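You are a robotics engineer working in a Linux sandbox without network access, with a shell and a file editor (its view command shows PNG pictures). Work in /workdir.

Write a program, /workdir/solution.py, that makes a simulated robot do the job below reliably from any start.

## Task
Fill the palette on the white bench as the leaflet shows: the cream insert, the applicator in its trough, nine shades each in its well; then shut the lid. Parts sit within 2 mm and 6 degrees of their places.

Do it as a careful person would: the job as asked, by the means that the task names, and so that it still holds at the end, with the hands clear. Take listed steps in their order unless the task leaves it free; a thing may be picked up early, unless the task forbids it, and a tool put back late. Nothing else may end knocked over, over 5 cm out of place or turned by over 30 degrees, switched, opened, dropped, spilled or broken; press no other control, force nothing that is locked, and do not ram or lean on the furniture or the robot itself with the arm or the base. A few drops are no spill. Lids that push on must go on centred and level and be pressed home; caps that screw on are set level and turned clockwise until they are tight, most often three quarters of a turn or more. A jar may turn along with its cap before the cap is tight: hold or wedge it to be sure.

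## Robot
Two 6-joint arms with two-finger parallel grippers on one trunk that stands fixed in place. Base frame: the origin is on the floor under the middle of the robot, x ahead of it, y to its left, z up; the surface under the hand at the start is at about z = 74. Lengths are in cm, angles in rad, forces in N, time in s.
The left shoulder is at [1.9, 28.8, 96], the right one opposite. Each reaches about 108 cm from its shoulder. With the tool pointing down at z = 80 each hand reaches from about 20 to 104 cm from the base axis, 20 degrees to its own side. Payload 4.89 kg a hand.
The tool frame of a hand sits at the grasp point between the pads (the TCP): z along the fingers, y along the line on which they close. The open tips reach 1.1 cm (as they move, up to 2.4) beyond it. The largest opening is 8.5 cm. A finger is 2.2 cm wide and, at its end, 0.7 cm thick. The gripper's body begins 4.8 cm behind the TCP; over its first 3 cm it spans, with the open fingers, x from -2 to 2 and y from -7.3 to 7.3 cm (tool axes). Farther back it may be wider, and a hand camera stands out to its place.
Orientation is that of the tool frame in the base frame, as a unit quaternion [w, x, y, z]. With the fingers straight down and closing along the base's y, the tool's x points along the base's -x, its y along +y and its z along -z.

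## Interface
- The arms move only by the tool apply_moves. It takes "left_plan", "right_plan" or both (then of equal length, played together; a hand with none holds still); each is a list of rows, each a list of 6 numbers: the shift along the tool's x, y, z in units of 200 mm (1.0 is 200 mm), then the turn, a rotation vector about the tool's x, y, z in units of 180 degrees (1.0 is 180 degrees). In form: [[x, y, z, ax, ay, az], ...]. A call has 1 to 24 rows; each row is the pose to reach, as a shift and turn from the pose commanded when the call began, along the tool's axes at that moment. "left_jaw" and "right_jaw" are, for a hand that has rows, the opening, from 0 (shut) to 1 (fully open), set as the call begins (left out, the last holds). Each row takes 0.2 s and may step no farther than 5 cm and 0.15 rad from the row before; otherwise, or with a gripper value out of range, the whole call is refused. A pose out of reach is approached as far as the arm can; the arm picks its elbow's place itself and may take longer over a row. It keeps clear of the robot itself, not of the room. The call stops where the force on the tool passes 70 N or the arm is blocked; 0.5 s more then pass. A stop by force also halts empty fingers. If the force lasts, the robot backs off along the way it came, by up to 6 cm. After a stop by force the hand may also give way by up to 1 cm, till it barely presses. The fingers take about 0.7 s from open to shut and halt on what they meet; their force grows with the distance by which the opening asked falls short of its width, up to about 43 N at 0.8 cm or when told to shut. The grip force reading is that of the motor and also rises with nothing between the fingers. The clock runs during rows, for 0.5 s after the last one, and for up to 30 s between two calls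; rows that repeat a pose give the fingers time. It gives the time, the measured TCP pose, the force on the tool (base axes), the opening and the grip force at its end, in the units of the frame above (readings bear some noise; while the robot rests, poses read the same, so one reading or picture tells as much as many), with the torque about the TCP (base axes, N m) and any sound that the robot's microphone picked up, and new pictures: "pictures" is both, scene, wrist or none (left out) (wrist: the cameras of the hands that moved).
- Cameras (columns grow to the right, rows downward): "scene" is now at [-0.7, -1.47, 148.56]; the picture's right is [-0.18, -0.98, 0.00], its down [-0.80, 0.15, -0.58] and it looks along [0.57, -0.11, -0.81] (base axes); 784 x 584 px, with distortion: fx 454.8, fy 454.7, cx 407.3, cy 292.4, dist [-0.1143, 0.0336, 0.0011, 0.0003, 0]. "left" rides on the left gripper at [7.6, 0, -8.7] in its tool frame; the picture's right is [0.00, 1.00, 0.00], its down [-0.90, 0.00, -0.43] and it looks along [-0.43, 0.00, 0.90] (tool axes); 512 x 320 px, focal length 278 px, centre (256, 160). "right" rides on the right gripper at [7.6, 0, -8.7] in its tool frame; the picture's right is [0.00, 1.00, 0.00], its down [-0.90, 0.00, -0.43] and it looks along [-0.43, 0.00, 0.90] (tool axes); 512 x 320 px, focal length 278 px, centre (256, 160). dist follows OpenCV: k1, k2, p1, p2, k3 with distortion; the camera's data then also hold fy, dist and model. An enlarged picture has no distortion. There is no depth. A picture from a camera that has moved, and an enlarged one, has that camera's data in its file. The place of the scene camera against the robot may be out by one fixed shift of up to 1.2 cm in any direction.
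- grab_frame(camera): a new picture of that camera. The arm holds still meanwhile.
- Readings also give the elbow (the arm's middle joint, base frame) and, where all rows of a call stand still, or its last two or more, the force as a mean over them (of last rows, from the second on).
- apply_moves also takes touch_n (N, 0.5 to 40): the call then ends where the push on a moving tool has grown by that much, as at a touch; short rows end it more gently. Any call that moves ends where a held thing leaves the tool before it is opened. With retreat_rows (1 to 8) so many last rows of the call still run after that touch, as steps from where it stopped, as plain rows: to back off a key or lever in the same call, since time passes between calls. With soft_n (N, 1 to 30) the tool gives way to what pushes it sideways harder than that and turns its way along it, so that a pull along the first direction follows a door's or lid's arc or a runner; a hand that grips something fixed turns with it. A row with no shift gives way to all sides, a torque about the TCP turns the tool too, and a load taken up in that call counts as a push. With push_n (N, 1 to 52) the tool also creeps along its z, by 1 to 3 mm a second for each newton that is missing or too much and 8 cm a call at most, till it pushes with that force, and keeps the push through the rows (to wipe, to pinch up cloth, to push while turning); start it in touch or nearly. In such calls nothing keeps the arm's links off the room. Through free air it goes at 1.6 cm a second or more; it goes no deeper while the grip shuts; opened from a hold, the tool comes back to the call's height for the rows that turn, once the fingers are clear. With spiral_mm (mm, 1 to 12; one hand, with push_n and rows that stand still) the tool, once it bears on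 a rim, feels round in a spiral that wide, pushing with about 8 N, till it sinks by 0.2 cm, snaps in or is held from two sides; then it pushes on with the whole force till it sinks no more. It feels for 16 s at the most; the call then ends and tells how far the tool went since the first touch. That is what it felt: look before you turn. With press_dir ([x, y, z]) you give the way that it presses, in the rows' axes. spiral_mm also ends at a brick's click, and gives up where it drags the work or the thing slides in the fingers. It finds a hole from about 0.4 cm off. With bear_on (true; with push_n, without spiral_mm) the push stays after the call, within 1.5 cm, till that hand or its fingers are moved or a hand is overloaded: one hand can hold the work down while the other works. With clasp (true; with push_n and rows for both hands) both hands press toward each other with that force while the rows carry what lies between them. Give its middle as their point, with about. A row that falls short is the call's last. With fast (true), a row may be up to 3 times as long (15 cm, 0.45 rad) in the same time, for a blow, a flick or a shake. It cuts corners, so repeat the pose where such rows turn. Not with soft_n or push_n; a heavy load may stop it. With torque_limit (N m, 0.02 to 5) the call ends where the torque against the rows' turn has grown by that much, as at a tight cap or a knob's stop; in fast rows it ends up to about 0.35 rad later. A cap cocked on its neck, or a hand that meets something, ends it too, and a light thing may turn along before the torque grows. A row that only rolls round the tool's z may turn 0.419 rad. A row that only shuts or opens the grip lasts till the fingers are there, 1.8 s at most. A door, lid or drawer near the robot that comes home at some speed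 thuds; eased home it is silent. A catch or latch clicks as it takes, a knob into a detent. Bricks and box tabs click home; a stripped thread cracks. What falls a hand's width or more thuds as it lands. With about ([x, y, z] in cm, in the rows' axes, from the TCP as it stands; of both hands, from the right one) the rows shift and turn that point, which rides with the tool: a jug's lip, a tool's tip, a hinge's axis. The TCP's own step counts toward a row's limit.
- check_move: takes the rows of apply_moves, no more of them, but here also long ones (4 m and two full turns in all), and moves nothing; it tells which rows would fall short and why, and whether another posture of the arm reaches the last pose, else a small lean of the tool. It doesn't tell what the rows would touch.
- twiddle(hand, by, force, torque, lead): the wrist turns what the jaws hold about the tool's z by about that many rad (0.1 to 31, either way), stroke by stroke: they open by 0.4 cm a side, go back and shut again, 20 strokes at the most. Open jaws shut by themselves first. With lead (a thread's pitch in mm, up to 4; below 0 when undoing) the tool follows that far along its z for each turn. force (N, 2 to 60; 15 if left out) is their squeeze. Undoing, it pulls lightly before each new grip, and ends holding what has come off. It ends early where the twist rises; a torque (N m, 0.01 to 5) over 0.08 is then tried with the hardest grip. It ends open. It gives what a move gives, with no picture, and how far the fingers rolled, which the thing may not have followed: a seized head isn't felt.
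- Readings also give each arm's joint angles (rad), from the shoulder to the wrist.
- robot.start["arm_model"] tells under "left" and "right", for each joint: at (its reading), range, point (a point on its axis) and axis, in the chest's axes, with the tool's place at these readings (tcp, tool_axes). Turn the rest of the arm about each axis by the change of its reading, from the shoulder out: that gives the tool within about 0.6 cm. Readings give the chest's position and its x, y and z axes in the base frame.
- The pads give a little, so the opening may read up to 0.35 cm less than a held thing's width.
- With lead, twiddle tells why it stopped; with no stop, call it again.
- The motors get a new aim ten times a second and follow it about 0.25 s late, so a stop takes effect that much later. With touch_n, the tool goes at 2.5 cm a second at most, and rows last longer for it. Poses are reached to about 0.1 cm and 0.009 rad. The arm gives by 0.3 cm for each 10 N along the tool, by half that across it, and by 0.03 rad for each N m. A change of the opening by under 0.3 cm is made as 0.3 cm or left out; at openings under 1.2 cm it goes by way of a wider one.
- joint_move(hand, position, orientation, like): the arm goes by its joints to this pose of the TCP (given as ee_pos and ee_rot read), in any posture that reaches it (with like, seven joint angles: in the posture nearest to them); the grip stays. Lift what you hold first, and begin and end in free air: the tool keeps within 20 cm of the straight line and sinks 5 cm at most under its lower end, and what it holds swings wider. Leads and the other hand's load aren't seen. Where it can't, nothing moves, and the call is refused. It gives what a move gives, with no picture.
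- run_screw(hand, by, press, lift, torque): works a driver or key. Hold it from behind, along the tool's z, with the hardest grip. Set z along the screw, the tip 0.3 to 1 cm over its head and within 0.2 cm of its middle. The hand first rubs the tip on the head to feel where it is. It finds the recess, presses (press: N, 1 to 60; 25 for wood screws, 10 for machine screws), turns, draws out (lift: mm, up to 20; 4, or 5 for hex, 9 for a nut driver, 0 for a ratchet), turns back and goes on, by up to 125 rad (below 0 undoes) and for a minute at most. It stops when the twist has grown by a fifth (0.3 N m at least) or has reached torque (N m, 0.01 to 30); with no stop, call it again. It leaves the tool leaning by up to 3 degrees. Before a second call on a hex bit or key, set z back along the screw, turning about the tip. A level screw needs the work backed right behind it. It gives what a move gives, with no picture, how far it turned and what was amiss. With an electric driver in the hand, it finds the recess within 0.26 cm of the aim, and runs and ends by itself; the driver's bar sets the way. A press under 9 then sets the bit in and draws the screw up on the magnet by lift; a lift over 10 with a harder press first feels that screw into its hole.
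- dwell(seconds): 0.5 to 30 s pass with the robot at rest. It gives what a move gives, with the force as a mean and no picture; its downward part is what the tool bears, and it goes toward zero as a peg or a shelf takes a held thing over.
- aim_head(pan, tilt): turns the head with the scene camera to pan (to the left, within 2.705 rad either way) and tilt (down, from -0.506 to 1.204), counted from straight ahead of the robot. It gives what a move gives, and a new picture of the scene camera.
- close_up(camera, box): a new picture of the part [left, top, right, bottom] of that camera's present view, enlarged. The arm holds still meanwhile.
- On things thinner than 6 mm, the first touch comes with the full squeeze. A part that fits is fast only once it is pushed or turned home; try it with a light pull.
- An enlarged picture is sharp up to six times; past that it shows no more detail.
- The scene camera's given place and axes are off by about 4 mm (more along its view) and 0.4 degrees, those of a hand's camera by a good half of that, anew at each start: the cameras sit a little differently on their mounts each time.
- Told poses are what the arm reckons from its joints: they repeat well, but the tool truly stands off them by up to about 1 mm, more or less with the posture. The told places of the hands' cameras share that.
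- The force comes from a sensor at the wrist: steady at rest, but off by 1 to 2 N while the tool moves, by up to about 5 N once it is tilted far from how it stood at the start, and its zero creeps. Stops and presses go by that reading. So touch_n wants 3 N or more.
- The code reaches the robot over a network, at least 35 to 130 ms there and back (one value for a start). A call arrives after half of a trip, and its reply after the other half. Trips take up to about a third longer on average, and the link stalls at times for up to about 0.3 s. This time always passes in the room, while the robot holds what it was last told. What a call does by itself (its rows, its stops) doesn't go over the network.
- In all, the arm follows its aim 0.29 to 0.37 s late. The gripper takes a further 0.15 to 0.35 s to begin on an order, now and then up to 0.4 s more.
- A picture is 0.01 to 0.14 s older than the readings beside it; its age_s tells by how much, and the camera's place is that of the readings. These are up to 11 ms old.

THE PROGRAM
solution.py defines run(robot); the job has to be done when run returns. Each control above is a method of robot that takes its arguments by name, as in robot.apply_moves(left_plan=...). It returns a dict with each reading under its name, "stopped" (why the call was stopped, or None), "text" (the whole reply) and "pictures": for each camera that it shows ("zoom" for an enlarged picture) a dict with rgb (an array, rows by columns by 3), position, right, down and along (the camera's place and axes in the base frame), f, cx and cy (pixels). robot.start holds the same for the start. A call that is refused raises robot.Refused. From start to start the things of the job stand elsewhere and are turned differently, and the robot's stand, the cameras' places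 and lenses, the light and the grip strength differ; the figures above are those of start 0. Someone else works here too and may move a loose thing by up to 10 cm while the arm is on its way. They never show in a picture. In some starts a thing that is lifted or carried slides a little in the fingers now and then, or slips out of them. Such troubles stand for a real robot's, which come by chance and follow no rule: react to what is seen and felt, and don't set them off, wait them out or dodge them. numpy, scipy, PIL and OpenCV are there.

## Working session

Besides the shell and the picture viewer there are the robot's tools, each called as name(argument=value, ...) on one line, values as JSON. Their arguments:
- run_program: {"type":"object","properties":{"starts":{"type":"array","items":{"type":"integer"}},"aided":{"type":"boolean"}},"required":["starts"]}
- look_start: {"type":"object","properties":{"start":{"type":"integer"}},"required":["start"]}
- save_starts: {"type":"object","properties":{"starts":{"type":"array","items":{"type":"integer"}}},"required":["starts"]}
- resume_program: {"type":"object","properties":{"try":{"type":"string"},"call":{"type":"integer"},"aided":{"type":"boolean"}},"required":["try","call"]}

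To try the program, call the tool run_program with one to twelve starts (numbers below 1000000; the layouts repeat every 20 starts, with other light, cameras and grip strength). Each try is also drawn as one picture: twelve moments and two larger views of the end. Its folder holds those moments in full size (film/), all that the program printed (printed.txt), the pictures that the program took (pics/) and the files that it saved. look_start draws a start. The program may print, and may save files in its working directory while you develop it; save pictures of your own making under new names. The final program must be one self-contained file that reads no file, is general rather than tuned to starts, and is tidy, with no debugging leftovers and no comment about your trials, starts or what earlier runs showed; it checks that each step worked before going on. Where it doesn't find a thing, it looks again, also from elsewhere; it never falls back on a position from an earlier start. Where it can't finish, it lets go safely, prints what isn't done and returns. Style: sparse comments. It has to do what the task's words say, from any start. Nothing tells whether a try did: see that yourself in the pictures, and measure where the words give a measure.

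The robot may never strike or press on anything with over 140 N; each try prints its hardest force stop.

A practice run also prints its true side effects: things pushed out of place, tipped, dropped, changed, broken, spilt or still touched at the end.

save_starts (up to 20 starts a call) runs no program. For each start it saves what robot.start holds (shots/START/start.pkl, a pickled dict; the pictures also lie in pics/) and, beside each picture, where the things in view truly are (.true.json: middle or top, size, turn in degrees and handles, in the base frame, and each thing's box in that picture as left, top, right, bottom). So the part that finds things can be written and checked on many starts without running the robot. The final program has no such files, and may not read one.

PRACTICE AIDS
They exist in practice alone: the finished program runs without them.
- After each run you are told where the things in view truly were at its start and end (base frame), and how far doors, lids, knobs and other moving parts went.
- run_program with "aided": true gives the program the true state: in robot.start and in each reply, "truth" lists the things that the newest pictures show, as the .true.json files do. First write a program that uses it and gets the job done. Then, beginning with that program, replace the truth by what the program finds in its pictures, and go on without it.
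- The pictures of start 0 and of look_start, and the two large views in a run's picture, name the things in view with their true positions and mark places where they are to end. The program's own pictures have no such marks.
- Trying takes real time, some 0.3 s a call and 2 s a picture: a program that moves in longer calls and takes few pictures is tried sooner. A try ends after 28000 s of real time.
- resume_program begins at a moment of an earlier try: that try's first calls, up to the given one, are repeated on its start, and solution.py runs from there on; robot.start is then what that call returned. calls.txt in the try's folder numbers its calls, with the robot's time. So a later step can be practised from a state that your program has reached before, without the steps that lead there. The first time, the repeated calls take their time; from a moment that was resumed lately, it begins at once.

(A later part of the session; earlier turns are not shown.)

```bash
cd /workdir && cat src/b_hand.py
```

```text
PALETTE, INSERT, APPLICATOR = Palette(), Insert(), Applicator()
PANS = [Pan(shade) for shade in WELLS]
BACKS = {pan: UpturnedPan(pan.name) for pan in PANS}


# ---------------------------------------------------------------- hands

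# A hand's pose is that of its grasp point with z up, y along the closing line and the camera toward -x.
FLIP = np.diag([-1.0, 1.0, -1.0])
FULL_OPENING, FINGER = 8.5, 0.72
GIVE = 0.03  # cm for each N along the tool


def tip_reach(width):
    return float(np.interp(width, (0, 1.7, 2.6, 3.4, 4.3, 5.1, 6.8, 8.5),
                           (2.39, 2.43, 2.39, 2.31, 2.19, 2.07, 1.66, 1.08)))


def tips_at(point, yaw, width):
    return Pose.level(point + UP * tip_reach(width), yaw)


def tip_corners(width):
    return grid((-1.1, 1.1), np.array([-1, 1]) * (width / 2 + FINGER))


def footprints(width):
    """The ground that the fingertips need."""
    across = width / 2 + np.linspace(0, FINGER + 0.2, 6)
    return grid(np.linspace(-1.25, 1.25, 13), np.r_[-across, across])


def finger_boxes(width):
    half, tip = width / 2, -tip_reach(width)
    slices = ((1.1, 0.8, 0.0, 1.6), (1.2, 1.3, 1.6, 3.2), (1.4, 2.4, 3.2, 4.4), (2.0, 3.4, 4.4, 6.5))
    return np.array([np.sort([[-x, side * (half + 0.12), tip + low], [x, side * (half + y), tip + high]], 0)
                     for side in (-1, 1) for x, y, low, high in slices])


def hand_boxes(width):
    links = min(7.3, width / 2 + 5)
    body = [[[-2, -links, 4.1], [2, links, 7.8]], [[-4, -5, 7.8], [4, 5, 40]], [[-9.5, -4.5, 6.9], [0, 4.5, 12]]]
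    return np.r_[finger_boxes(width), body]


def between(start, goal, step):
    a, b = (np.r_[pose.p, pose.yaw, pose.swing] for pose in (start, goal))
    count = int(np.ceil(max(np.linalg.norm((b - a)[:3]) / step, np.linalg.norm((b - a)[3:]) / 0.12, 1e-3)))
    return [Pose.leaning(row[:3], row[3], row[4:]) for row in np.linspace(a, b, count + 1)[1:]]


def picture_of(reply):
    return next(iter(reply["pictures"].values()))


def zoom_box(frame, camera, point, half):
    """The part of a camera's frame that shows `half` cm to all sides of the point."""
    size = np.array(frame.image.shape[1::-1], float)
    q = camera.local(point)
    extent = size / 2 * np.clip(half * frame.focal / q[2] / (size[1] / 2), 1 / 6, 1)
    middle = np.clip(frame.focal * q[:2] / q[2] + frame.centre, extent, size - extent)
    return [int(round(value)) for value in (*(middle - extent), *(middle + extent))]


class Hand:
    def __init__(self, robot, name, reply):
        self.robot, self.name, self.side = robot, name, 1 if name == "left" else -1
        self.clicked = False
        self.read(reply)
        self.aim = self.pose
        self.frame = View(picture_of(robot.grab_frame(camera=name)))
        self.camera_seat = self.pose.inverse() @ self.frame.told
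        self.white, self.mount, self.rim = None, np.zeros(6), None
        self.middles = []
        self.parked, self.travel = False, np.zeros(3)

    def read(self, reply):
        w, x, y, z = reply[self.name + "_ee_rot"]
        self.pose = Pose(reply[self.name + "_ee_pos"], Rotation.from_quat([x, y, z, w]).as_matrix() @ FLIP)
        self.width = reply[self.name + "_gripper_width"]
        self.grip = reply[self.name + "_grip_force"]
        self.lift = reply[self.name + "_contact_force"][2]
        self.stopped = reply.get("stopped")
        self.clicked |= any("heard" in line and "click" in line for line in reply.get("text", "").splitlines())

    @property
    def tips(self):
        return self.pose.p[2] - tip_reach(self.width)

    @property
    def middle(self):
        """Where along the closing line the camera has seen held things."""
        return float(np.median(self.middles)) if self.middles else 0.0

    @property
    def sides(self):
        """Three turns of the wrist that show a thing from different sides, the nearest first."""
        return np.array([1.5, 0, -1.5]) * (1 if self.aim.yaw > 0 else -1)

    def holds(self, part):
        return abs(self.width - part.width) < 0.2 and self.grip > 5

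    def play(self, poses, width=None, **options):
        """One call through these poses. Tells whether it ran to its end."""
        changes = np.array([self.aim.change_to(pose) for pose in poses])
        options[self.name + "_plan"] = np.c_[changes[:, :3] @ FLIP / 20, changes[:, 3:] @ FLIP / np.pi].tolist()
        if width is not None:
            options[self.name + "_jaw"] = float(np.clip(width / FULL_OPENING, 0, 1))
        self.read(self.robot.apply_moves(**options))
        self.parked, self.travel = False, self.pose.p - self.aim.p
        lag = poses[-1].change_to(self.pose)
        arrived = not self.stopped and np.linalg.norm(lag[:3]) < 0.6 and np.linalg.norm(lag[3:]) < 0.04
        self.aim = poses[-1].nudged(lag / 2) if arrived else self.pose
        return arrived

    def go(self, *goals, width=None, step=4.5, rest=0, **options):
        """Straight lines through the goals. Tells whether the hand got to the last."""
        poses = [pose for start, goal in zip((self.aim, *goals), goals) for pose in between(start, goal, step)]
        poses += poses[-1:] * rest
        return all(self.play(poses[k:k + 24], width, **options) for k in range(0, len(poses), 24))

    def go_to_height(self, z, **options):
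        return self.go(self.aim.at_height(z), **options)

    def lowest(self, axes, part, held):
        """How high over the grasp point the lowest corner of the fingers or a held part lies."""
        tips = tip_corners(self.width) - UP * tip_reach(self.width)
        return float((np.r_[tips, part.corners(held)] @ axes[2]).min())

    def set_jaw(self, width):
        self.play([self.aim] * 3, width)

    def pinch(self, width):
        """Grips with the fingertips pressed on the ground, which keeps them from climbing a thin part's sides."""
        for jaw in (None, width):
            self.play([self.aim] * 5, jaw, push_n=15)
        self.aim = self.pose.moved(-GIVE * self.lift * UP)
        self.go(self.pose, rest=1)

    def ease_jaw(self, start, end):
        """Moves the fingers in their least steps, as a long stroke would jolt what they touch."""
        for width in np.linspace(start, end, max(1, int(abs(end - start) / 0.31)) + 1)[1:]:
            self.set_jaw(width)

    def feel_to(self, goal, step=0.1):
        """Moves the hand gently. Tells whether it met something on the way."""
        self.go(goal, step=step, touch_n=3)
        return bool(self.stopped)

    def feel_down_to(self, z, step=0.1):
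        return self.feel_to(self.aim.at_height(z), step)

    def lift_off(self):
        self.go(self.aim.moved(0.6 * UP), step=0.12)

    def settle(self, goal, leeway=0.05):
        """Works the joints' friction out with small shakes until the hand stands on the goal."""
        for _ in range(7):
            error = self.pose.change_to(goal)
            if np.hypot(*error[:2]) < 0.022 and abs(error[2]) < leeway and abs(error[5]) < 0.004:
                return
            target = self.aim.nudged(0.7 * error)
            shakes = ((-0.15, 0.15, 0.1), (0.1, -0.1, 0), (-0.05, 0.05, 0), (0, 0, 0), (0, 0, 0))
            if not self.go(*[target.advanced(shake) for shake in shakes]):
                return

    def look_at_load(self, part):
        return self.look(self.pose([-0.6, 0, -2.4]), max(3.0, part.half[0] * 1.1))

    def look(self, point=None, half=None):
        if point is None:
            reply = self.robot.grab_frame(camera=self.name)
        else:
            box = zoom_box(self.frame, self.pose @ self.camera_seat, point, half)
            reply = self.robot.close_up(camera=self.name, box=box)
        return View(picture_of(reply), self.white, self.mount, self.pose, finger_boxes(self.width))
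```

```bash
cd /workdir && sed -n 1,430p src/c_job.py
```

```text
# ---------------------------------------------------------------- the job

TOLERANCE, NUDGES = 0.2, 6
CARRY_HEIGHT, DROP_HEIGHT = 1.4, 0.05
SAFE_HEIGHT, DRAW_LIMIT = 13.5, 5.5
OVER_LEAFLET = BENCH + 33
FREE = (0.3, 0.3, 0.6, 0.2, 0.2, 0.1)
ANY_HEIGHT = (0.3, 0.3, 1.0, 0.01, 0.01, 0.1)
LEVEL = (0.15, 0.15, 0.01, 0.001, 0.001, 0.01)
LYING = (0.2, 0.2, 0.01, 0.001, 0.001, 0.03)
GRIPPED = (0.07, 0.06, 0.01, 0.003, 0.01, 0.02)
SLID = (0.004, 0.06, 0.25, 0.003, 0.02, 0.02)
LOOKALIKES = {"peach": "cocoa", "cocoa": "peach"}
PARTS = [INSERT, APPLICATOR, *PANS]


class Stuck(Exception):
    """The job can't go on."""


def yaws_like(yaw, period):
    """The wrist's turns that match a yaw, those with the camera toward the robot first."""
    period = period or np.pi / 12
    return sorted((y for y in wrap(yaw, period) + period * np.arange(-12, 13) if abs(y) < 2.2), key=abs)


def lid_edge(angle, length=LID_LENGTH):
    return np.array([0.0, HINGE_Y - length * np.cos(angle), length * np.sin(angle)])


OPEN_LID = np.array([lid_edge(LID_OPEN, length) + [x, 0, 0] for length in np.linspace(0.5, LID_LENGTH, 15)
                     for x in np.linspace(-PALETTE_HALF[0], PALETTE_HALF[0], 13)])


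def lid_gap(palette, poses, boxes):
    lid = palette(OPEN_LID)
    return min(inside_boxes(pose.local(lid), boxes).min() for pose in poses)


def over_rim(points):
    """Which points, in the palette's frame, lie over it but not over its pocket."""
    in_pocket = np.abs(points[:, :2] - [0, POCKET_Y]).max(1) < POCKET_HALF
    return (np.abs(points[:, :2]) < PALETTE_HALF).all(1) & ~in_pocket


def in_rim(points):
    """Which points, in the palette's frame, lie within its rim or its hinge."""
    return over_rim(points) & (points[:, 2] < np.where(points[:, 1] > HINGE_Y - 0.4, 0.3, -0.1))


def meeting(giver):
    """The poses of a hand that holds something out and of the one that faces it, both wrists well bent."""
    middle = Pose.level([52, 0, BENCH + 36], 0.55 * giver.side)
    return (middle @ Pose.leaning(0 * UP, -QUARTER * giver.side, [-QUARTER * giver.side, 0, 0]),
            middle @ Pose.leaning(0 * UP, 0.0, [QUARTER * giver.side, 0, 0]))


def best_of(fits):
    return max(fits, key=lambda found: found[1])


class Job:
    def __init__(self, robot):
        self.robot = robot
        self.hands = [Hand(robot, name, robot.start) for name in ("left", "right")]
        self.seen, self.false_leads = {}, []
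        self.drawn = np.zeros(3)
        self.placed, self.flaws, self.shaken = set(), {}, False

    @property
    def palette(self):
        return self.seen["palette"]

    @property
    def left_to_do(self):
        return [part for part in PARTS if part not in self.placed]

    @property
    def safe(self):
        """The height of the grasp point at which the fingers pass over the open lid."""
        return BENCH + PALETTE_HEIGHT + SAFE_HEIGHT

    def place_of(self, hand, part):
        """Where a part's frame is to end."""
        if part is PALETTE:
            offset = np.zeros(3)
        elif part is APPLICATOR:
            offset = [0, TROUGH_Y, -0.5]
        else:
            offset = WELLS.get(part.name, 0) + np.array([0, POCKET_Y, -POCKET_DEPTH - part.heights[0]])
        return self.palette.at_height(hand.rim) @ Pose.level(offset, 0)

    # ------------------------------------------------------------ getting about

    def rise(self, hand):
        if hand.tips < BENCH + PALETTE_HEIGHT + 0.8:
            hand.lift_off()
        if hand.aim.p[2] < self.safe - 0.5:
            hand.go_to_height(self.safe)

    def park(self, hand):
        for _ in range(3):
            if hand.parked:
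                return
            self.rise(hand)
            drawn_back = Pose.level([min(hand.aim.p[0], 55), *hand.aim.p[1:]], hand.aim.yaw)
            hand.parked = hand.go(drawn_back, Pose.level([55, 45 * hand.side, BENCH + 40], 0))
        if not hand.parked:
            raise Stuck(f"the {hand.name} arm can't get out of the way")

    def nearer_hand(self, point):
        divide = self.palette.p[1] + 2 if "palette" in self.seen else 0.0
        hand, other = self.hands if point[1] > divide else self.hands[::-1]
        self.park(other)
        return hand

    def hand_for(self, point):
        hand = self.nearer_hand(point)
        if hand.rim is None:
            self.prepare(hand)
        return hand

    def fly(self, hand, goal, **options):
        """Over the lid to a pose, and gently down. Tells whether nothing was in the way."""
        self.rise(hand)
        level = max(self.safe, goal.p[2], hand.aim.p[2] if hand.aim.p[0] > 66 else 0)
        arrived = hand.go(hand.aim.at_height(max(level, hand.aim.p[2])), goal.at_height(level),
                          goal.at_height(max(self.safe, goal.p[2])), rest=1, **options)
        return arrived and (goal.p[2] >= self.safe or hand.go(goal, step=1, rest=1, touch_n=5))

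    def look_down(self, hand, point, yaw, half=None, height=0.0, past=3.0, aside=0.0, **options):
        self.fly(hand, Pose.level([*point[:2], self.safe + height], yaw).advanced([past, aside, 0]), **options)
        return hand.look(point, half) if half else hand.look()

    def look_from_high(self, hand, point, half, aside=0.0):
        return self.look_down(hand, point, 0.0, half, OVER_LEAFLET - self.safe, -3, aside)

    def route(self, hand, goal, boxes):
        """The shortest low way to the goal that keeps clear of the lid, else the way over it."""
        start = hand.aim
        margin = min(1.2, lid_gap(self.palette, (start, goal), boxes) - 0.15)

        def clear(a, b):
            return lid_gap(self.palette, between(a, b, 1.5), boxes) > margin

        def length(way):
            return sum(apart(a.p, b.p) + abs(a.yaw - b.yaw) for a, b in itertools.pairwise([start, *way, goal]))

        if clear(start, goal):
            return [goal]
        farthest = max(start.p[0], goal.p[0], self.palette.p[0] + 5) + 6
        stops = [Pose.level([x, y, max(start.p[2], goal.p[2])], yaw) for yaw in (start.yaw, goal.yaw)
                 for x, y, _ in self.palette(grid((-16, -13, -10.5, 0, 10.5, 13, 16), np.arange(-2, 31, 3.5)))
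                 if np.hypot(x, y) > 33 and x < farthest]
        ways = itertools.product([a for a in stops if clear(start, a)], [b for b in stops if clear(b, goal)])
        over = start.at_height(self.safe + 1), goal.at_height(self.safe + 1)
        return [*next((way for way in sorted(ways, key=length)[:400] if clear(*way)), over), goal]

    def carry(self, hand, part, held, goal):
        boxes = np.r_[hand_boxes(hand.width), part.boxes(held)]
        for stop in self.route(hand, goal, boxes):
            if not hand.go(stop, step=3, rest=1) or not hand.holds(part):
                return False
        return True

    # ------------------------------------------------------------ finding things

    def avoided(self, part):
        others = [self.palette(WELLS[pan.name] + [0, POCKET_Y, 0]) if pan in self.placed else self.seen[pan.name].p
                  for pan in PANS if pan.name == LOOKALIKES.get(part.name) and pan.name in self.seen]
        return others + [place for sought, place in self.false_leads if sought is part]

    def lies_there(self, part, pose):
        """Whether views from several sides agree on a find, which they don't on a print on the leaflet."""
        hand, centre = self.nearer_hand(pose.p), np.array([*pose.p[:2], BENCH + 1.0])
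        finds = []
        for aside in (-8, 8, 0):
            view = self.look_from_high(hand, centre, max(part.half) + 3, aside)
            match = part.spot(view, centre, 2.5)
            if match and fit([view], part.outline, match[1], ANY_HEIGHT)[1] > part.agreement:
                gaps = [(apart(match[1].p, place), apart(view.camera.p, eye)) for place, eye in finds]
                if any(baseline > 6 and parallax < 0.3 + 0.025 * baseline for parallax, baseline in gaps):
                    return True
                finds.append((match[1].p, view.camera.p))
        return False

    def best_match(self, part, searches):
        last = self.seen.get(part.name)
        for _ in range(3):
            matches = [match for view, centre, radius in searches
                       if (match := part.spot(view, centre, radius, self.avoided(part)))]
            if not matches:
                break
            score, pose = max(matches, key=lambda match: match[0] - (apart(match[1].p, last.p) / 150 if last else 0))
            if score > 0.8 or self.lies_there(part, pose):
                self.seen[part.name] = pose
                return True
            self.false_leads.append((part, pose.p))
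        return False

    def survey(self, parts, pan=0.0):
        """Looks over the bench with the head camera."""
        for hand in self.hands:
            self.park(hand)
        frame = View(picture_of(self.robot.aim_head(pan=pan, tilt=0.92)))
        searches = []
        for y in (36, 0, -36):
            centre = np.array([57, y, BENCH + 1.4])
            reply = self.robot.close_up(camera="scene", box=zoom_box(frame, frame.camera, centre, 26))
            searches.append((View(picture_of(reply), frame.white), centre, 27))
        return all([self.best_match(part, searches) for part in parts])

    def sweep(self, part):
        """Looks over the bench with the hands' cameras."""
        searches = []
        for hand, other in (self.hands, self.hands[::-1]):
            self.park(other)
            for x, y in itertools.product((40, 58, 74), (6, 34)):
                centre = np.array([x, y * hand.side, BENCH + 1.0])
                searches.append((self.look_from_high(hand, centre, 16), centre, 16))
        return self.best_match(part, searches)

    def look_around(self, hand, part, point):
        """Looks for a part from several sides of where it was."""
        centre = np.array([*point[:2], BENCH + 1.0])
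        views = (self.look_down(hand, centre, yaw, 14, height=9, past=past)
                 for yaw, past in ((0, -3), (1.5, -3), (-1.5, -3), (0, -10)))
        return any(self.best_match(part, [(view, centre, 13)]) for view in views)

    def search(self, part):
        """Looks for a part all over the bench."""
        sides = [part, BACKS[part]] if part in BACKS else [part]
        for pan in (0.0, 0.4, -0.4):
            if any(self.survey([side], pan) or (pan == 0 and self.sweep(side)) for side in sides):
                return
            self.false_leads = []
        raise Stuck(f"the {part.name} is nowhere to be seen")

    def measure_palette(self, hand, load=NO_BOXES):
        for side, past in ((0, -2), (0, -2), (1, -2), (0, 1), (1, -5), (0, -2)):
            guess = self.palette.at_height(hand.rim or BENCH + PALETTE_HEIGHT)
            view = self.look_down(hand, guess.p, yaws_like(guess.yaw, QUARTER)[side], past=past).hidden_by(load)
            match = PALETTE.spot(view, guess.p, 12)
            if match and apart(match[1].p, guess.p) > 3:
                self.seen["palette"] = match[1]
            elif match:
                depth = 0.03 if hand.rim else 0.4
                pose, share = fit([view], PALETTE.outline, match[1], (0.3, 0.3, depth, 0.002, 0.002, 0.05), 0.5)
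                if share > PALETTE.agreement:
                    self.seen["palette"] = Pose.level([*pose.p[:2], guess.p[2]], pose.yaw)
                    return view
            else:
                self.search(PALETTE)
                self.park(self.hands[hand is self.hands[0]])
        raise Stuck("the palette can't be measured")

    def touch_front(self, hand, height):
        """Sets the fingertips on the palette's front wall, or on the lid over it. Gives their height."""
        yaw = yaws_like(self.palette.yaw + QUARTER, np.pi)[0]
        above = tips_at(self.palette([0, TROUGH_Y, height + 0.9]), yaw, 2.6)
        return hand.tips if self.fly(hand, above, width=2.6) and hand.feel_down_to(above.p[2] - 1.8) else None

    def prepare(self, hand):
        """Feels the rim's height and learns, from views of the palette, how the camera sits on the hand."""
        for _ in range(3):
            hand.white = self.measure_palette(hand).white
            rim = self.touch_front(hand, 0.0)
            if rim is None:
                continue
            centre, yaw = self.palette.at_height(rim).p, yaws_like(self.palette.yaw, QUARTER)[0]
            hand.lift_off()
            hand.go(hand.aim.moved(3.5 * UP), Pose.level(centre + 7 * UP, yaw), rest=1)
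            views = [hand.look()] + [self.look_down(hand, centre, turn, 10, past=-1) for turn in (1.4, 0, -1.4)]
            matches = [PALETTE.spot(view, centre, 2) for view in views]
            if all(matches):
                mount, pose, share = calibrate([(view, match[1]) for view, match in zip(views, matches)],
                                               PALETTE.outline, self.palette.at_height(rim))
                if share > 0.75:
                    hand.mount, hand.rim, self.seen["palette"] = mount, rim, pose
                    return
        raise Stuck(f"the {hand.name} camera can't be checked against the palette")

    # ------------------------------------------------------------ picking up

    def is_perched(self, hand, part, pose):
        """Whether a part rests in its tray as it was laid out."""
        level = abs(pose.p[2] - hand.rim - part.perch) < 0.3 and not part.leans_much(pose)
        return level and apart(pose.p, self.palette.p) > 9

    def grips(self, hand, part, pose, palette, missed=(), views=()):
        """The hand's poses for taking a part that keep clear of the lid, the best first."""
        yaws, perched = yaws_like(pose.yaw, part.period), self.is_perched(hand, part, pose)
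        shifts = [0.0] if perched and part is not INSERT else part.shifts
        views = () if perched or part is INSERT else views
        # Fingers that reach under a part may catch what it lies on.
        depth = part.depth if perched or pose.p[2] < hand.rim - 0.15 else part.bite + 0.16
        if part is INSERT and perched:
            # Fingers closing on the ribs that lie on the tray's rails would take the tray along.
            yaws = [yaw for yaw in yaws if abs(wrap(yaw - self.rails_bearing(pose), np.pi)) > QUARTER / 2]
        swing = pose.swing * min(1.0, 0.6 / pose.tilt) if part.leans_much(pose) else 0 * UP
        uphill = np.cross(UP, pose.swing) / pose.tilt if isinstance(part, Pan) and pose.tilt > 0.09 else 0 * UP
        rated = []
        for yaw, shift in itertools.product(yaws, shifts):
            along = spin(UP * yaw)[:, 0] @ uphill
            tips = Pose.leaning(pose.p, yaw, swing).advanced([shift + 0.4 * along, -hand.middle, -depth])
            goal = tips.advanced(UP * tip_reach(part.width))
            gap = lid_gap(palette, [goal.moved(UP * rise) for rise in (0, 2.5, 5.5)], hand_boxes(part.opening))
            ground = tips(footprints(part.opening))
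            clutter = np.concatenate([[0.0], *(view.roughness(ground) for view in views)]).mean()
            tried = sum(np.exp(-apart(goal.p, old.p) ** 2) for old in missed if abs(wrap(yaw - old.yaw, np.pi)) < 0.5)
            cost = 0.3 * abs(yaw) + 0.6 * abs(shift) + 4 * (uphill @ uphill - along ** 2) + 15 * clutter + 3 * tried
            rated.append((cost + (gap < 1.2) + 3 * in_rim(palette.local(ground)).any(), gap, goal))
        rated.sort(key=lambda grip: grip[0])
        return [goal for cost, gap, goal in rated if gap > 0.4 and cost < rated[0][0] + 3.5]

    def rails_bearing(self, insert):
        """The rails under the insert point to the nearest pan."""
        ways = [self.seen[pan.name].p - insert.p for pan in PANS if pan.name in self.seen]
        x, y, _ = min(ways, key=np.linalg.norm, default=insert.R[:, 0])
        return np.arctan2(y, x)

    def slide_palette(self, hand, shift, press=0.25):
        """Draws the palette over the bench with the fingertips on its front wall."""
        self.measure_palette(hand)
        start, self.shaken = self.palette.p, True
        if self.touch_front(hand, 0.0) is not None:
            hand.go(hand.aim.moved(-press * UP))
            hand.go(hand.aim.moved(shift), step=0.4, rest=1)
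            self.seen["palette"] = self.palette.moved(shift)
        self.measure_palette(hand)
        self.drawn += (self.palette.p - start) * [1, 1, 0]

    def make_room(self, hand, has_room, attempt):
        """Draws the palette to where `has_room` is true of it: away from its lid's side, or past what stops it."""
        slant, rated = (0, QUARTER, QUARTER / 2)[attempt % 3], []
        for turn, distance in itertools.product(np.arange(-7, 9) * QUARTER / 4, np.arange(1, 12, 0.5)):
            way = spin(UP * turn) @ -self.palette.R[:, 1]
            # Drawn far from where it stood, the palette would shove the things beside it.
            excess = max(0.0, np.linalg.norm(self.drawn + way * distance) - DRAW_LIMIT)
            rated.append((distance + 4 * abs(abs(turn) - slant) + 10 * excess, way, distance))
        for _, way, distance in sorted(rated, key=lambda move: move[0]):
            if has_room(self.palette.moved(way * distance)):
                return self.slide_palette(hand, way * (distance + 0.3), min(0.2 + 0.08 * attempt, 0.5))
        raise Stuck("the lid is in the way")

    def draw_back(self):
        """Returns the palette to about where it stood."""
        for _ in range(3):
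            if np.linalg.norm(self.drawn) > 4:
                self.slide_palette(self.hand_for(self.palette.p), -0.6 * self.drawn)
        self.drawn = np.zeros(3)

    def measure(self, part, views, guesses, spread=FREE, reach=0.3, slack=0.03):
        """A loose part's pose, which may be tilted, and how well it fits."""
        fits = [fit(facing, part.outline, guess, spread, reach, slack) for guess in guesses
                if (facing := [view for view in views if view.faces(guess)])]
        fits = [(part.upright(pose), share) for pose, share in fits
                if not isinstance(part, Pan) or any(part.likeness(view, pose) for view in views)]
        pose, share = best_of(fits + [(None, 0.0)])
        if part is INSERT and 0.4 < share < 0.9:
            # The wells repeat, so a fit that is one well off looks nearly right.
            return best_of([fit(views, part.outline, pose.advanced(well), spread, reach, slack)
                            for well in WELLS.values()])
        return pose, share

    def locate(self, hand, part, yaw, closely):
        """Measures a part from over the lid, if need be from several sides. Gives the views that show it."""
        centre, size = self.seen[part.name].p, max(part.half)
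        if not closely:
            view = self.look_down(hand, centre, yaw, size + 2.8, past=4 - size * 0.6)
            match = part.spot(view, centre, 2.8, self.avoided(part))
            if match and match[0] > 0.6:
                pose, share = fit([view], part.outline, match[1], ANY_HEIGHT)
                if share > 0.6:
                    self.seen[part.name] = part.upright(pose)
                    return [view]
        centre = np.array([*centre[:2], hand.rim])
        views = [self.look_down(hand, centre, turn, size + 4.5, past=-2) for turn in hand.sides]
        guesses = [Pose(view.at_height(match[1].p, hand.rim + height), match[1].R)
                   for view, leaning in itertools.product(views, (False, True))
                   if (match := part.spot(view, centre, 4.5, self.avoided(part), leaning))
                   for height in (-0.7, -0.1, 0.5)]
        pose, share = self.measure(part, views, guesses)
        if share < part.agreement:
            return []
        self.seen[part.name] = pose
        return views

    def on_perch(self, hand, part, view, pose):
        """The finer pose of a part that rests in its tray as it should, else the pose as it is."""
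        if not self.is_perched(hand, part, pose):
            return pose
        start = Pose.level(view.at_height(pose.p, hand.rim + part.perch), pose.yaw)
        level, share = fit([view], part.outline, start, LEVEL, 0.15)
        return level if share > 0.6 else pose

    def is_sunk(self, hand, part, pose):
        """Whether a part lies down in its place, where the fingers can't take it."""
        place = self.place_of(hand, part)
        if part is APPLICATOR:
            return apart(pose.p, place.p) < 0.6 and pose.p[2] < hand.rim and pose.tilt < 0.04
        return apart(pose.p, place.p) < 0.12 and pose.p[2] + part.half[0] * pose.tilt < place.p[2] + 0.19

    def track_down(self, hand, part, point):
        """Finds a part that isn't where it was. If it had to be turned over, gives what `pick` gives."""
        if self.look_around(hand, part, point):
            return None
        back = BACKS.get(part)
        if back and (self.locate(hand, back, 0.0, True) or self.look_around(hand, back, point)):
            return self.turn_over(part)
        return self.search(part)

    def pick(self, part, fumbled):
        """Finds a part and grips it. Gives the hand and the part's pose in it."""
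        shifts, missed = 0, []
        if part.name not in self.seen:
            self.search(part)
        last_seen, failures = self.seen[part.name].p, 0
        for attempt in range(20):
            hand = self.hand_for(self.seen[part.name].p)
            options, views = self.grips(hand, part, self.seen[part.name], self.palette), []
            if options or fumbled:
                views = self.locate(hand, part, options[0].yaw if options else 0.0, fumbled or attempt > 2)
                failures = 0 if views else failures + 1
                if not views:
                    self.false_leads += [(part, self.seen[part.name].p)] * (failures > 1)
                    if handed := self.track_down(hand, part, last_seen):
                        return handed
```

```bash
cd /workdir && sed -n 431,845p src/c_job.py
```

```text
                    continue
                last_seen = self.seen[part.name].p
                options = self.grips(hand, part, self.seen[part.name], self.palette, missed, views)
            pose = self.seen[part.name]
            if fumbled and self.is_sunk(hand, part, pose):
                return hand, None
            if not options:
                self.make_room(hand, lambda palette: self.grips(hand, part, pose, palette, missed, views), shifts)
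                shifts += 1
                continue
            top = max(part.corners(pose)[:, 2].max(), hand.rim + 0.5)
            above = tips_at(np.array([*pose.p[:2], top + 1.5]), options[0].yaw, part.opening)
            if not self.fly(hand, above, width=part.opening):
                self.measure_palette(hand)
                continue
            near = hand.look(pose.p, max(part.half) + 1)
            if near.faces(pose):
                pose, share = self.measure(part, [*views, near], [pose])
                if share < 0.65 or fit([near], part.outline, pose, LEVEL, 0.15)[1] < 0.5:
                    continue
                self.seen[part.name] = pose = self.on_perch(hand, part, near, pose)
            options = self.grips(hand, part, pose, self.palette, missed, views)
            options = [goal for goal in options if abs(goal.yaw - above.yaw) < 0.3]
            if options:
                missed.append(options[0])
                if held := self.grip(hand, part, pose, options[0], len(missed) < 4):
                    return hand, held
        raise Stuck(f"the {part.name} can't be picked up")

    def grip(self, hand, part, pose, goal, choosy):
        """Takes a part if the fingertips get far enough down its sides. Gives its pose in the hand."""
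        above = goal.advanced(UP * (part.depth + 0.5 + np.sin(min(pose.tilt, 0.6))))
        hand.go(above.at_height(max(above.p[2], hand.aim.p[2])), above)
        grounded = hand.feel_to(goal)
        bite = hand.pose.local(pose.p)[2] + tip_reach(part.width) + pose.tilt * (not part.leans_much(pose))
        on_bench = hand.tips < hand.rim - PALETTE_HEIGHT + 0.15
        if bite < part.bite * (1 if choosy and not on_bench else 0.5):
            return None
        if grounded and (on_bench or bite < part.bite):
            hand.pinch(part.squeeze)
        else:
            hand.set_jaw(part.squeeze)
        if not hand.holds(part):
            hand.set_jaw(part.opening)
            return None
        held = hand.pose.inverse() @ pose
        held = Pose.leaning([held.p[0], hand.middle, held.p[2]], 0, held.swing)
        return self.in_hand(hand, hand.look_at_load(part), part, held, GRIPPED)

    def take_over(self, taker, giver, part, face):
        """Grips a pan that the other hand holds out, by the two sides that are free."""
        for _ in range(3):
            if not giver.holds(part):
                break
            taker.go(face.advanced(6 * UP), width=part.opening, rest=1)
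            view = taker.look(face.p, 3)
            if part.powder(view, face) is None:
                self.false_leads.append((BACKS[part], self.seen[part.name].p))
                break
            pose, share = fit([view], part.outline, face, (0.2, 0.2, 0.1, 0.01, 0.1, 0.02))
            goal = pose.advanced([0, -taker.middle, tip_reach(part.width) - part.depth])
            if share > 0.5:
                taker.settle(goal.advanced(1.6 * UP))
                if held := self.grip(taker, part, pose, goal, True):
                    giver.set_jaw(part.opening)
                    return held
        return None

    def turn_over(self, part):
        """Passes a pan that lies face down from hand to hand; one of another shade is laid back."""
        for hand in self.hands:
            self.hand_for(self.palette.p + [0, 10 * hand.side, 0])
        giver, offered = self.pick(BACKS[part], True)
        if offered is None:
            raise Stuck(f"the {part.name} lies face down in its well")
        taker, found_at = self.hands[giver is self.hands[0]], giver.aim
        (offer, ready), held = meeting(giver), None
        way = [found_at.at_height(offer.p[2]), Pose.level(offer.p, offer.yaw)]
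        self.rise(giver)
        if giver.go(*way, offer, step=3, rest=1) and giver.holds(part):
            taker.go(ready.advanced(14 * UP))
            held = self.take_over(taker, giver, part, Pose(giver.pose(offered(-PAN_THICK * UP)), ready.R))
            taker.go(taker.aim.advanced(3 * UP), ready.advanced(14 * UP), step=1)
            self.park(taker)
        giver.go(*way[::-1], step=3)
        if giver.holds(part):
            self.fly(giver, found_at)
            giver.set_jaw(part.opening)
        if held is None:
            return None
        self.park(giver)
        self.fly(taker, self.stand_over(taker, part, held, 0.0, SAFE_HEIGHT))
        return taker, held

    # ------------------------------------------------------------ putting in

    def in_hand(self, hand, view, part, held, spread):
        """Measures the held part anew. Once gripped, it can only slide down or tip in the fingers."""
        expected = hand.pose @ held
        pose, share = fit([view], part.held_outline, expected, spread, 0.25)
        if share < 0.6:
            starts = [expected.moved(-slide * UP).nudged(np.r_[0, 0, 0, 0, lean, 0])
                      for slide in (0.2, 0.5, -0.2) for lean in (0, -0.3, 0.3)]
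            spread = (*spread[:4], 0.15, spread[5])
            pose, share = best_of([fit([view], part.held_outline, start, spread, 0.25) for start in starts])
            if share < 0.7:
                return held
        held = hand.pose.inverse() @ pose
        hand.middles.append(held.p[1])
        return Pose([held.p[0], hand.middle, held.p[2]], held.R)

    def find_place(self, hand, view, part):
        """Measures a part's place on the edges around it. None if they aren't where they were."""
        base = INSERT if part in PANS else PALETTE
        expected = self.place_of(hand, base)
        pose, share = fit([view], base.outline, expected, LEVEL)
        if share < 0.92:
            starts = [expected.advanced(shift) for shift in grid(*[(0, -0.35, 0.35)] * 2)]
            pose, share = best_of([fit([view], base.outline, start, LEVEL) for start in starts])
        if share < (0.85 if base is INSERT else 0.65):
            return None
        return pose @ expected.inverse() @ self.place_of(hand, part)

    def follow(self, hand, part, place):
        """Takes note of where the palette stands, from where a part's place was found."""
        self.seen["palette"] = mean_pose([place @ self.place_of(hand, part).inverse() @ self.place_of(hand, PALETTE)])

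    def sight(self, hand, part, held):
        """Measures the held part and its place from close by. Gives the part's pose and whether the place shows."""
        view = hand.look_at_load(part)
        held = self.in_hand(hand, view, part, held, SLID)
        if part not in PANS:
            view = hand.look()
        place = self.find_place(hand, view.hidden_by(part.boxes(held)), part)
        if place:
            self.follow(hand, part, place)
        return held, place is not None

    def stand_over(self, hand, part, held, yaw, height):
        """The hand's pose that has the part level over its place and nothing lower than `height` over the rim."""
        place = self.place_of(hand, part)
        yaw += wrap(place.yaw - held.yaw - yaw, part.period) if part.period else 0.0
        axes = spin(UP * yaw) @ spin(-held.swing * part.leans_much(held))
        middle = axes @ held(UP * sum(part.heights) / 2)
        return Pose([*(place.p - middle)[:2], hand.rim + height - hand.lowest(axes, part, held)], axes)

    def line_up(self, hand, part, held, yaw):
        """Lowers a part to just over its place and trims its stand on what the camera shows."""
        goal = self.stand_over(hand, part, held, yaw, DROP_HEIGHT)
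        hand.go(goal.at_height(hand.aim.p[2]))
        hand.go(goal.moved(0.6 * UP), step=1)
        if hand.feel_down_to(goal.p[2], 0.15):
            return False, held
        for _ in range(3):
            hand.settle(goal, 0.035)
            if not hand.holds(part):
                break
            if part is not INSERT:
                held, _ = self.sight(hand, part, held)
            goal = self.stand_over(hand, part, held, yaw, DROP_HEIGHT)
            error = hand.pose.change_to(goal)
            if np.hypot(*error[:2]) < 0.04 and abs(error[5]) * part.half[0] < 0.04 and abs(error[2]) < 0.05:
                break
        return hand.holds(part), held

    def put_in(self, hand, part, held):
        """Carries a part to its place and lets it go there, unless it is lost on the way."""
        for attempt in range(6):
            if hand.holds(part):
                hand.go_to_height(hand.rim + CARRY_HEIGHT - hand.lowest(hand.aim.R, part, held), step=0.6)
            if not hand.holds(part):
                return
            yaw = yaws_like(self.palette.yaw, part.period or QUARTER)[0]
            lookout = self.stand_over(hand, part, held, yaw, CARRY_HEIGHT)
            if not self.carry(hand, part, held, lookout):
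                continue
            if part is INSERT:
                # Right over the pocket, the insert would hide its edges.
                aside = np.copysign(1.0, -lookout.R[:, 1] @ self.palette.R[:, 1])
                hand.go(lookout.moved(spin(UP * yaw) @ [0.9, aside, 1.5 * attempt - 0.6]), step=1, rest=1)
            held, found = self.sight(hand, part, held)
            if not found or PALETTE.rim_share(hand.look().hidden_by(part.boxes(held)), self.palette) < 0.6:
                self.measure_palette(hand, part.boxes(held))
                self.fly(hand, self.stand_over(hand, part, held, yaw, CARRY_HEIGHT))
                continue
            ready, held = self.line_up(hand, part, held, yaw)
            if ready:
                if part is INSERT:
                    hand.feel_down_to(hand.aim.p[2] - 0.1 - POCKET_DEPTH)
                hand.set_jaw(part.loose)
                return
        raise Stuck(f"the {part.name} can't be brought to its place")

    def inspect(self, hand, part, half):
        """Views of a part's place from three sides, each set right on the edges around that place."""
        for _ in range(2):
            views = [self.look_down(hand, self.place_of(hand, part).p, yaw, half, past=-3) for yaw in hand.sides]
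            found = {view: place for view in views if (place := self.find_place(hand, view, part))}
            if len(found) > 1:
                self.follow(hand, part, mean_pose(list(found.values())))
                for view, place in found.items():
                    view.camera = self.place_of(hand, part) @ place.inverse() @ view.camera
                return list(found)
            self.measure_palette(hand)
        return []

    def check(self, hand, part, views):
        """A part's pose in the views, or None if it isn't near its place."""
        place = self.place_of(hand, part)
        if part is APPLICATOR:
            pose, share = best_of([fit(views, part.on_dark, place.advanced(shift), LYING, 0.3, 0.005)
                                   for shift in grid((-0.25, 0.25), (-0.3, 0, 0.3))])
            tilt = part.upright(fit(views, part.on_dark, pose, FREE, 0.3, 0.005)[0]).tilt
            return pose if share > 0.5 and tilt < 0.04 else None
        pose, share = self.measure(part, views, [place], (0.2, 0.2, 0.3, 0.1, 0.1, 0.05), 0.2, 0.005)
        if share < 0.75:
            guesses = [match[1] for view in views if (match := part.spot(view, place.p + 0.2 * UP, 1.5))]
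            pose, share = best_of([(pose, share), self.measure(part, views, guesses, FREE, 0.3, 0.005)])
        return pose if share > 0.5 else None

    def is_seated(self, hand, part, pose):
        place = self.place_of(hand, part)
        highest = pose.p[2] + part.half[0] * pose.tilt
        return apart(pose.p, place.p) < (0.14 if part is APPLICATOR else 0.25) and highest < place.p[2] + 0.19

    def stand_to_shove(self, hand, part, yaw, shift, opening):
        """The hand's pose over a well with each fingertip as low as what lies under it allows."""
        well = Pose.level(self.place_of(hand, part).p, yaw).advanced(shift)
        on_rim = over_rim(self.palette.local(well(tip_corners(opening)))).reshape(2, 2).any(0)
        heights = np.where(on_rim, -0.03, -0.1)
        roll = (heights[1] - heights[0]) / (part.width + FINGER)
        tips = well.at_height(hand.rim + heights.mean()).nudged([0, 0, 0, roll, 0, 0])
        return tips.advanced(UP * tip_reach(part.width))

    def shove_home(self, hand, part, pose, place, lower):
        """Narrows the fingers over a well, which shoves a pan that rests on its ribs until it drops in."""
        raised = pose.p - place.p - PAN_HALF * pose.R[:, 2]
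        across, along, _ = np.abs(raised @ place.R)
        yaw = yaws_like(place.yaw + QUARTER * (across > along), np.pi)[0]
        x, y, _ = Pose.level(place.p, yaw).local(pose.p)
        skew = abs(wrap(pose.yaw - place.yaw, QUARTER)) if part.period else 0.0
        opening = 2 * (PAN_HALF * (np.cos(skew) + np.sin(skew)) + abs(y) + 0.3)
        shift = [x, -hand.middle - 0.06 * np.sign(raised @ spin(UP * yaw)[:, 1]), 0]
        if not self.fly(hand, self.stand_to_shove(hand, part, yaw, shift, opening).moved(0.7 * UP), width=opening):
            return
        view = hand.look_at_load(part).hidden_by(part.boxes(hand.pose.inverse() @ pose))
        if place := self.find_place(hand, view, part):
            self.follow(hand, part, place)
        goal = self.stand_to_shove(hand, part, yaw, shift, opening).moved(-lower * UP)
        hand.settle(goal.moved(0.5 * UP))
        if not hand.feel_down_to(goal.p[2] + 0.08):
            hand.settle(goal, 0.025)
            hand.ease_jaw(opening, part.loose)
            hand.lift_off()
            hand.set_jaw(opening)

    def slide_home(self, hand, pose, place, play):
        """Slides the applicator along its trough by closing the fingers, one on it and one at the palette's side."""
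        yaw, opening, gap = yaws_like(place.yaw + QUARTER, np.pi)[0], 4.8, 0.25
        x, y, _ = place.local(pose.p)
        tips = Pose.level(place([-np.sign(x) * (PALETTE_HALF[0] + gap - opening / 2), y, 1.2]), yaw)
        # Only the corner of a leaning finger gets into the trough.
        front = np.sign(tips.R[:, 0] @ -place.R[:, 1])
        above = tips.nudged([0, 0, 0, 0, 0.3 * front, 0]).advanced([-0.65 * front, -hand.middle, tip_reach(opening)])
        if self.fly(hand, above, width=opening):
            hand.settle(above)
            if hand.feel_down_to(above.p[2] - 1.3, 0.06):
                hand.go(hand.aim.moved(-0.2 * UP), rest=2)
                hand.ease_jaw(opening, opening - gap - abs(x) - play)

    def roll_home(self, hand, pose, place):
        """Rolls the applicator in its trough with one fingertip; the other hangs outside the palette."""
        yaw, opening = yaws_like(place.yaw, np.pi)[0], 3.4
        x, y, _ = place.local(pose.p)
        start = np.clip(1.5 * y, -0.33, 0.33)
        stroke = np.clip(-np.sign(y) * max(0.4, 2 * abs(y)), -0.36 - start, 0.36 - start)
        above = tips_at(place([x, start - (opening + FINGER) / 2, 1.2]), yaw, opening)
        if self.fly(hand, above, width=opening) and hand.feel_down_to(above.p[2] - 1.1, 0.06):
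            hand.go(hand.aim.moved(-0.1 * UP), rest=1)
            hand.go(hand.aim.moved(stroke * place.R[:, 1]), step=0.1, rest=1)

    def seat(self, hand, part):
        """Checks a part that was let go and nudges it home if need be."""
        for nudges in range(NUDGES + 1):
            views = self.inspect(hand, part, max(part.half) + 2)
            pose = self.check(hand, part, views) if views else None
            if pose is None:
                return False
            self.seen[part.name], place = pose, self.place_of(hand, part)
            self.flaws.pop(part, None)
            if self.is_seated(hand, part, pose):
                return True
            x, y, _ = np.abs(place.local(pose.p))
            if part is APPLICATOR and nudges == NUDGES:
                # In its trough it can't be gripped again.
                self.flaws[part] = np.hypot(x, y)
                return True
            if part is APPLICATOR and y > min(x, 0.12):
                self.roll_home(hand, pose, place)
            elif part is APPLICATOR:
                self.slide_home(hand, pose, place, min(0.2 + 0.05 * nudges, 0.3))
            elif part in PANS and np.hypot(x, y) < 1.2 and nudges < NUDGES:
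                self.shove_home(hand, part, pose, place, min(0.02 * nudges, 0.07))
            else:
                return False
            self.shaken = True

    def fill(self, part, fumbled):
        for tries in range(7):
            fumbled |= tries > 0
            self.shaken |= fumbled
            self.false_leads = []
            hand, held = self.pick(part, fumbled)
            if held:
                self.put_in(hand, part, held)
                # A hand that loses its load runs on a little.
                overrun = hand.travel * min(1.0, 5 / (np.linalg.norm(hand.travel) + 0.01))
                self.seen[part.name] = Pose.level(hand.pose(held.p) - overrun, hand.pose.yaw).at_height(hand.rim)
                hand.lift_off()
                hand.set_jaw(part.opening)
            if apart(self.seen[part.name].p, self.place_of(hand, part).p) < 3 and self.seat(hand, part):
                self.placed.add(part)
                return
        raise Stuck(f"the {part.name} won't sit in its place")

    def go_over(self):
        """Looks whether the parts put in so far still sit in their places; any that doesn't is to be done again."""
        hand, self.shaken = self.hand_for(self.palette.p), False
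        views = self.inspect(hand, INSERT, 8)
        for part in [part for part in PARTS if part in self.placed]:
            pose = self.check(hand, part, views) if views else None
            if not (pose and self.is_seated(hand, part, pose)) and not self.seat(hand, part):
                self.placed.remove(part)

    # ------------------------------------------------------------ the lid

    def swing_lid(self, hand):
        """Forks the fingers over the lid's edge, lifts it past upright and lets it down."""
        opening, yaw = 5.0, yaws_like(self.palette.yaw, np.pi)[0]

        def fork(degrees, side):
            angle = np.radians(degrees)
            depth = 1.6 if degrees > 45 else min(1.6, opening * np.tan(angle) - 0.3)
            return tips_at(self.palette(lid_edge(angle) - [0, side * (opening / 2 - 0.2), depth]), yaw, opening)

        if not self.fly(hand, fork(140, 0.6), width=opening):
            return
        hand.go(*[fork(degrees, 1) for degrees in range(140, 79, -10)], step=1)
        hand.go(*[fork(degrees, -1) for degrees in (60, 50, 40, 30, 20, 15, 10, 6)], step=0.7)
        hand.go(hand.aim.moved(-1.5 * self.palette.R[:, 1]), step=0.3)

    def press_lid(self, hand):
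        """Presses the lid's front until it is home. Tells whether it is."""
        if self.touch_front(hand, 2.0) is None and not hand.feel_down_to(hand.aim.p[2] - 2.0):
            return False
        if hand.tips < hand.rim + LID_SHUT_HEIGHT / 2:
            return False
        for _ in range(14):
            if hand.lift > 42 or (hand.lift > 10 and hand.clicked and hand.tips < hand.rim + LID_SHUT_HEIGHT + 0.1):
                break
            hand.go(hand.aim.moved(-0.25 * UP), step=0.1, rest=1)
        hand.go(hand.aim.moved(1.5 * UP), step=0.2)
        return hand.feel_down_to(hand.aim.p[2] - 2.0) and abs(hand.tips - hand.rim - LID_SHUT_HEIGHT) < 0.15

    def shut_lid(self):
        for _ in range(3):
            hand = self.hand_for(self.palette(lid_edge(LID_OPEN)))
            self.measure_palette(hand)
            hand.clicked = False
            self.swing_lid(hand)
            if self.press_lid(hand) or self.press_lid(hand):
                return
        raise Stuck("the lid won't shut")

    # ------------------------------------------------------------ the whole

    def do(self):
        self.survey([PALETTE, *PARTS])
        if "palette" not in self.seen:
            self.search(PALETTE)
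        handled = set()
        for _ in range(4 * len(PARTS)):
            if self.shaken and self.placed:
                self.go_over()
            elif self.left_to_do:
                part = self.left_to_do[0]
                self.fill(part, part in handled)
                handled.add(part)
                self.shaken |= not self.left_to_do
            elif self.drawn.any():
                self.draw_back()
            else:
                return self.shut_lid()
        raise Stuck("not all parts stay in their places")

    def let_go(self):
        for hand in self.hands:
            if hand.grip > 5 and hand.width > 0.4:
                hand.feel_down_to(BENCH + tip_reach(hand.width), 0.2)
                hand.set_jaw(hand.width + 1)
            with contextlib.suppress(Stuck):
                self.park(hand)


def run(robot):
    job = Job(robot)
    try:
        job.do()
    except (Stuck, robot.Refused) as reason:
        undone = [part.name for part in job.left_to_do] + ["lid"]
        print(f"Stopped: {reason}. Not done: {', '.join(undone)}.")
    for part, error in job.flaws.items():
        if error > TOLERANCE:
            print(f"Not done: the {part.name} lies {10 * error:.1f} mm off its place.")
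    job.let_go()
```

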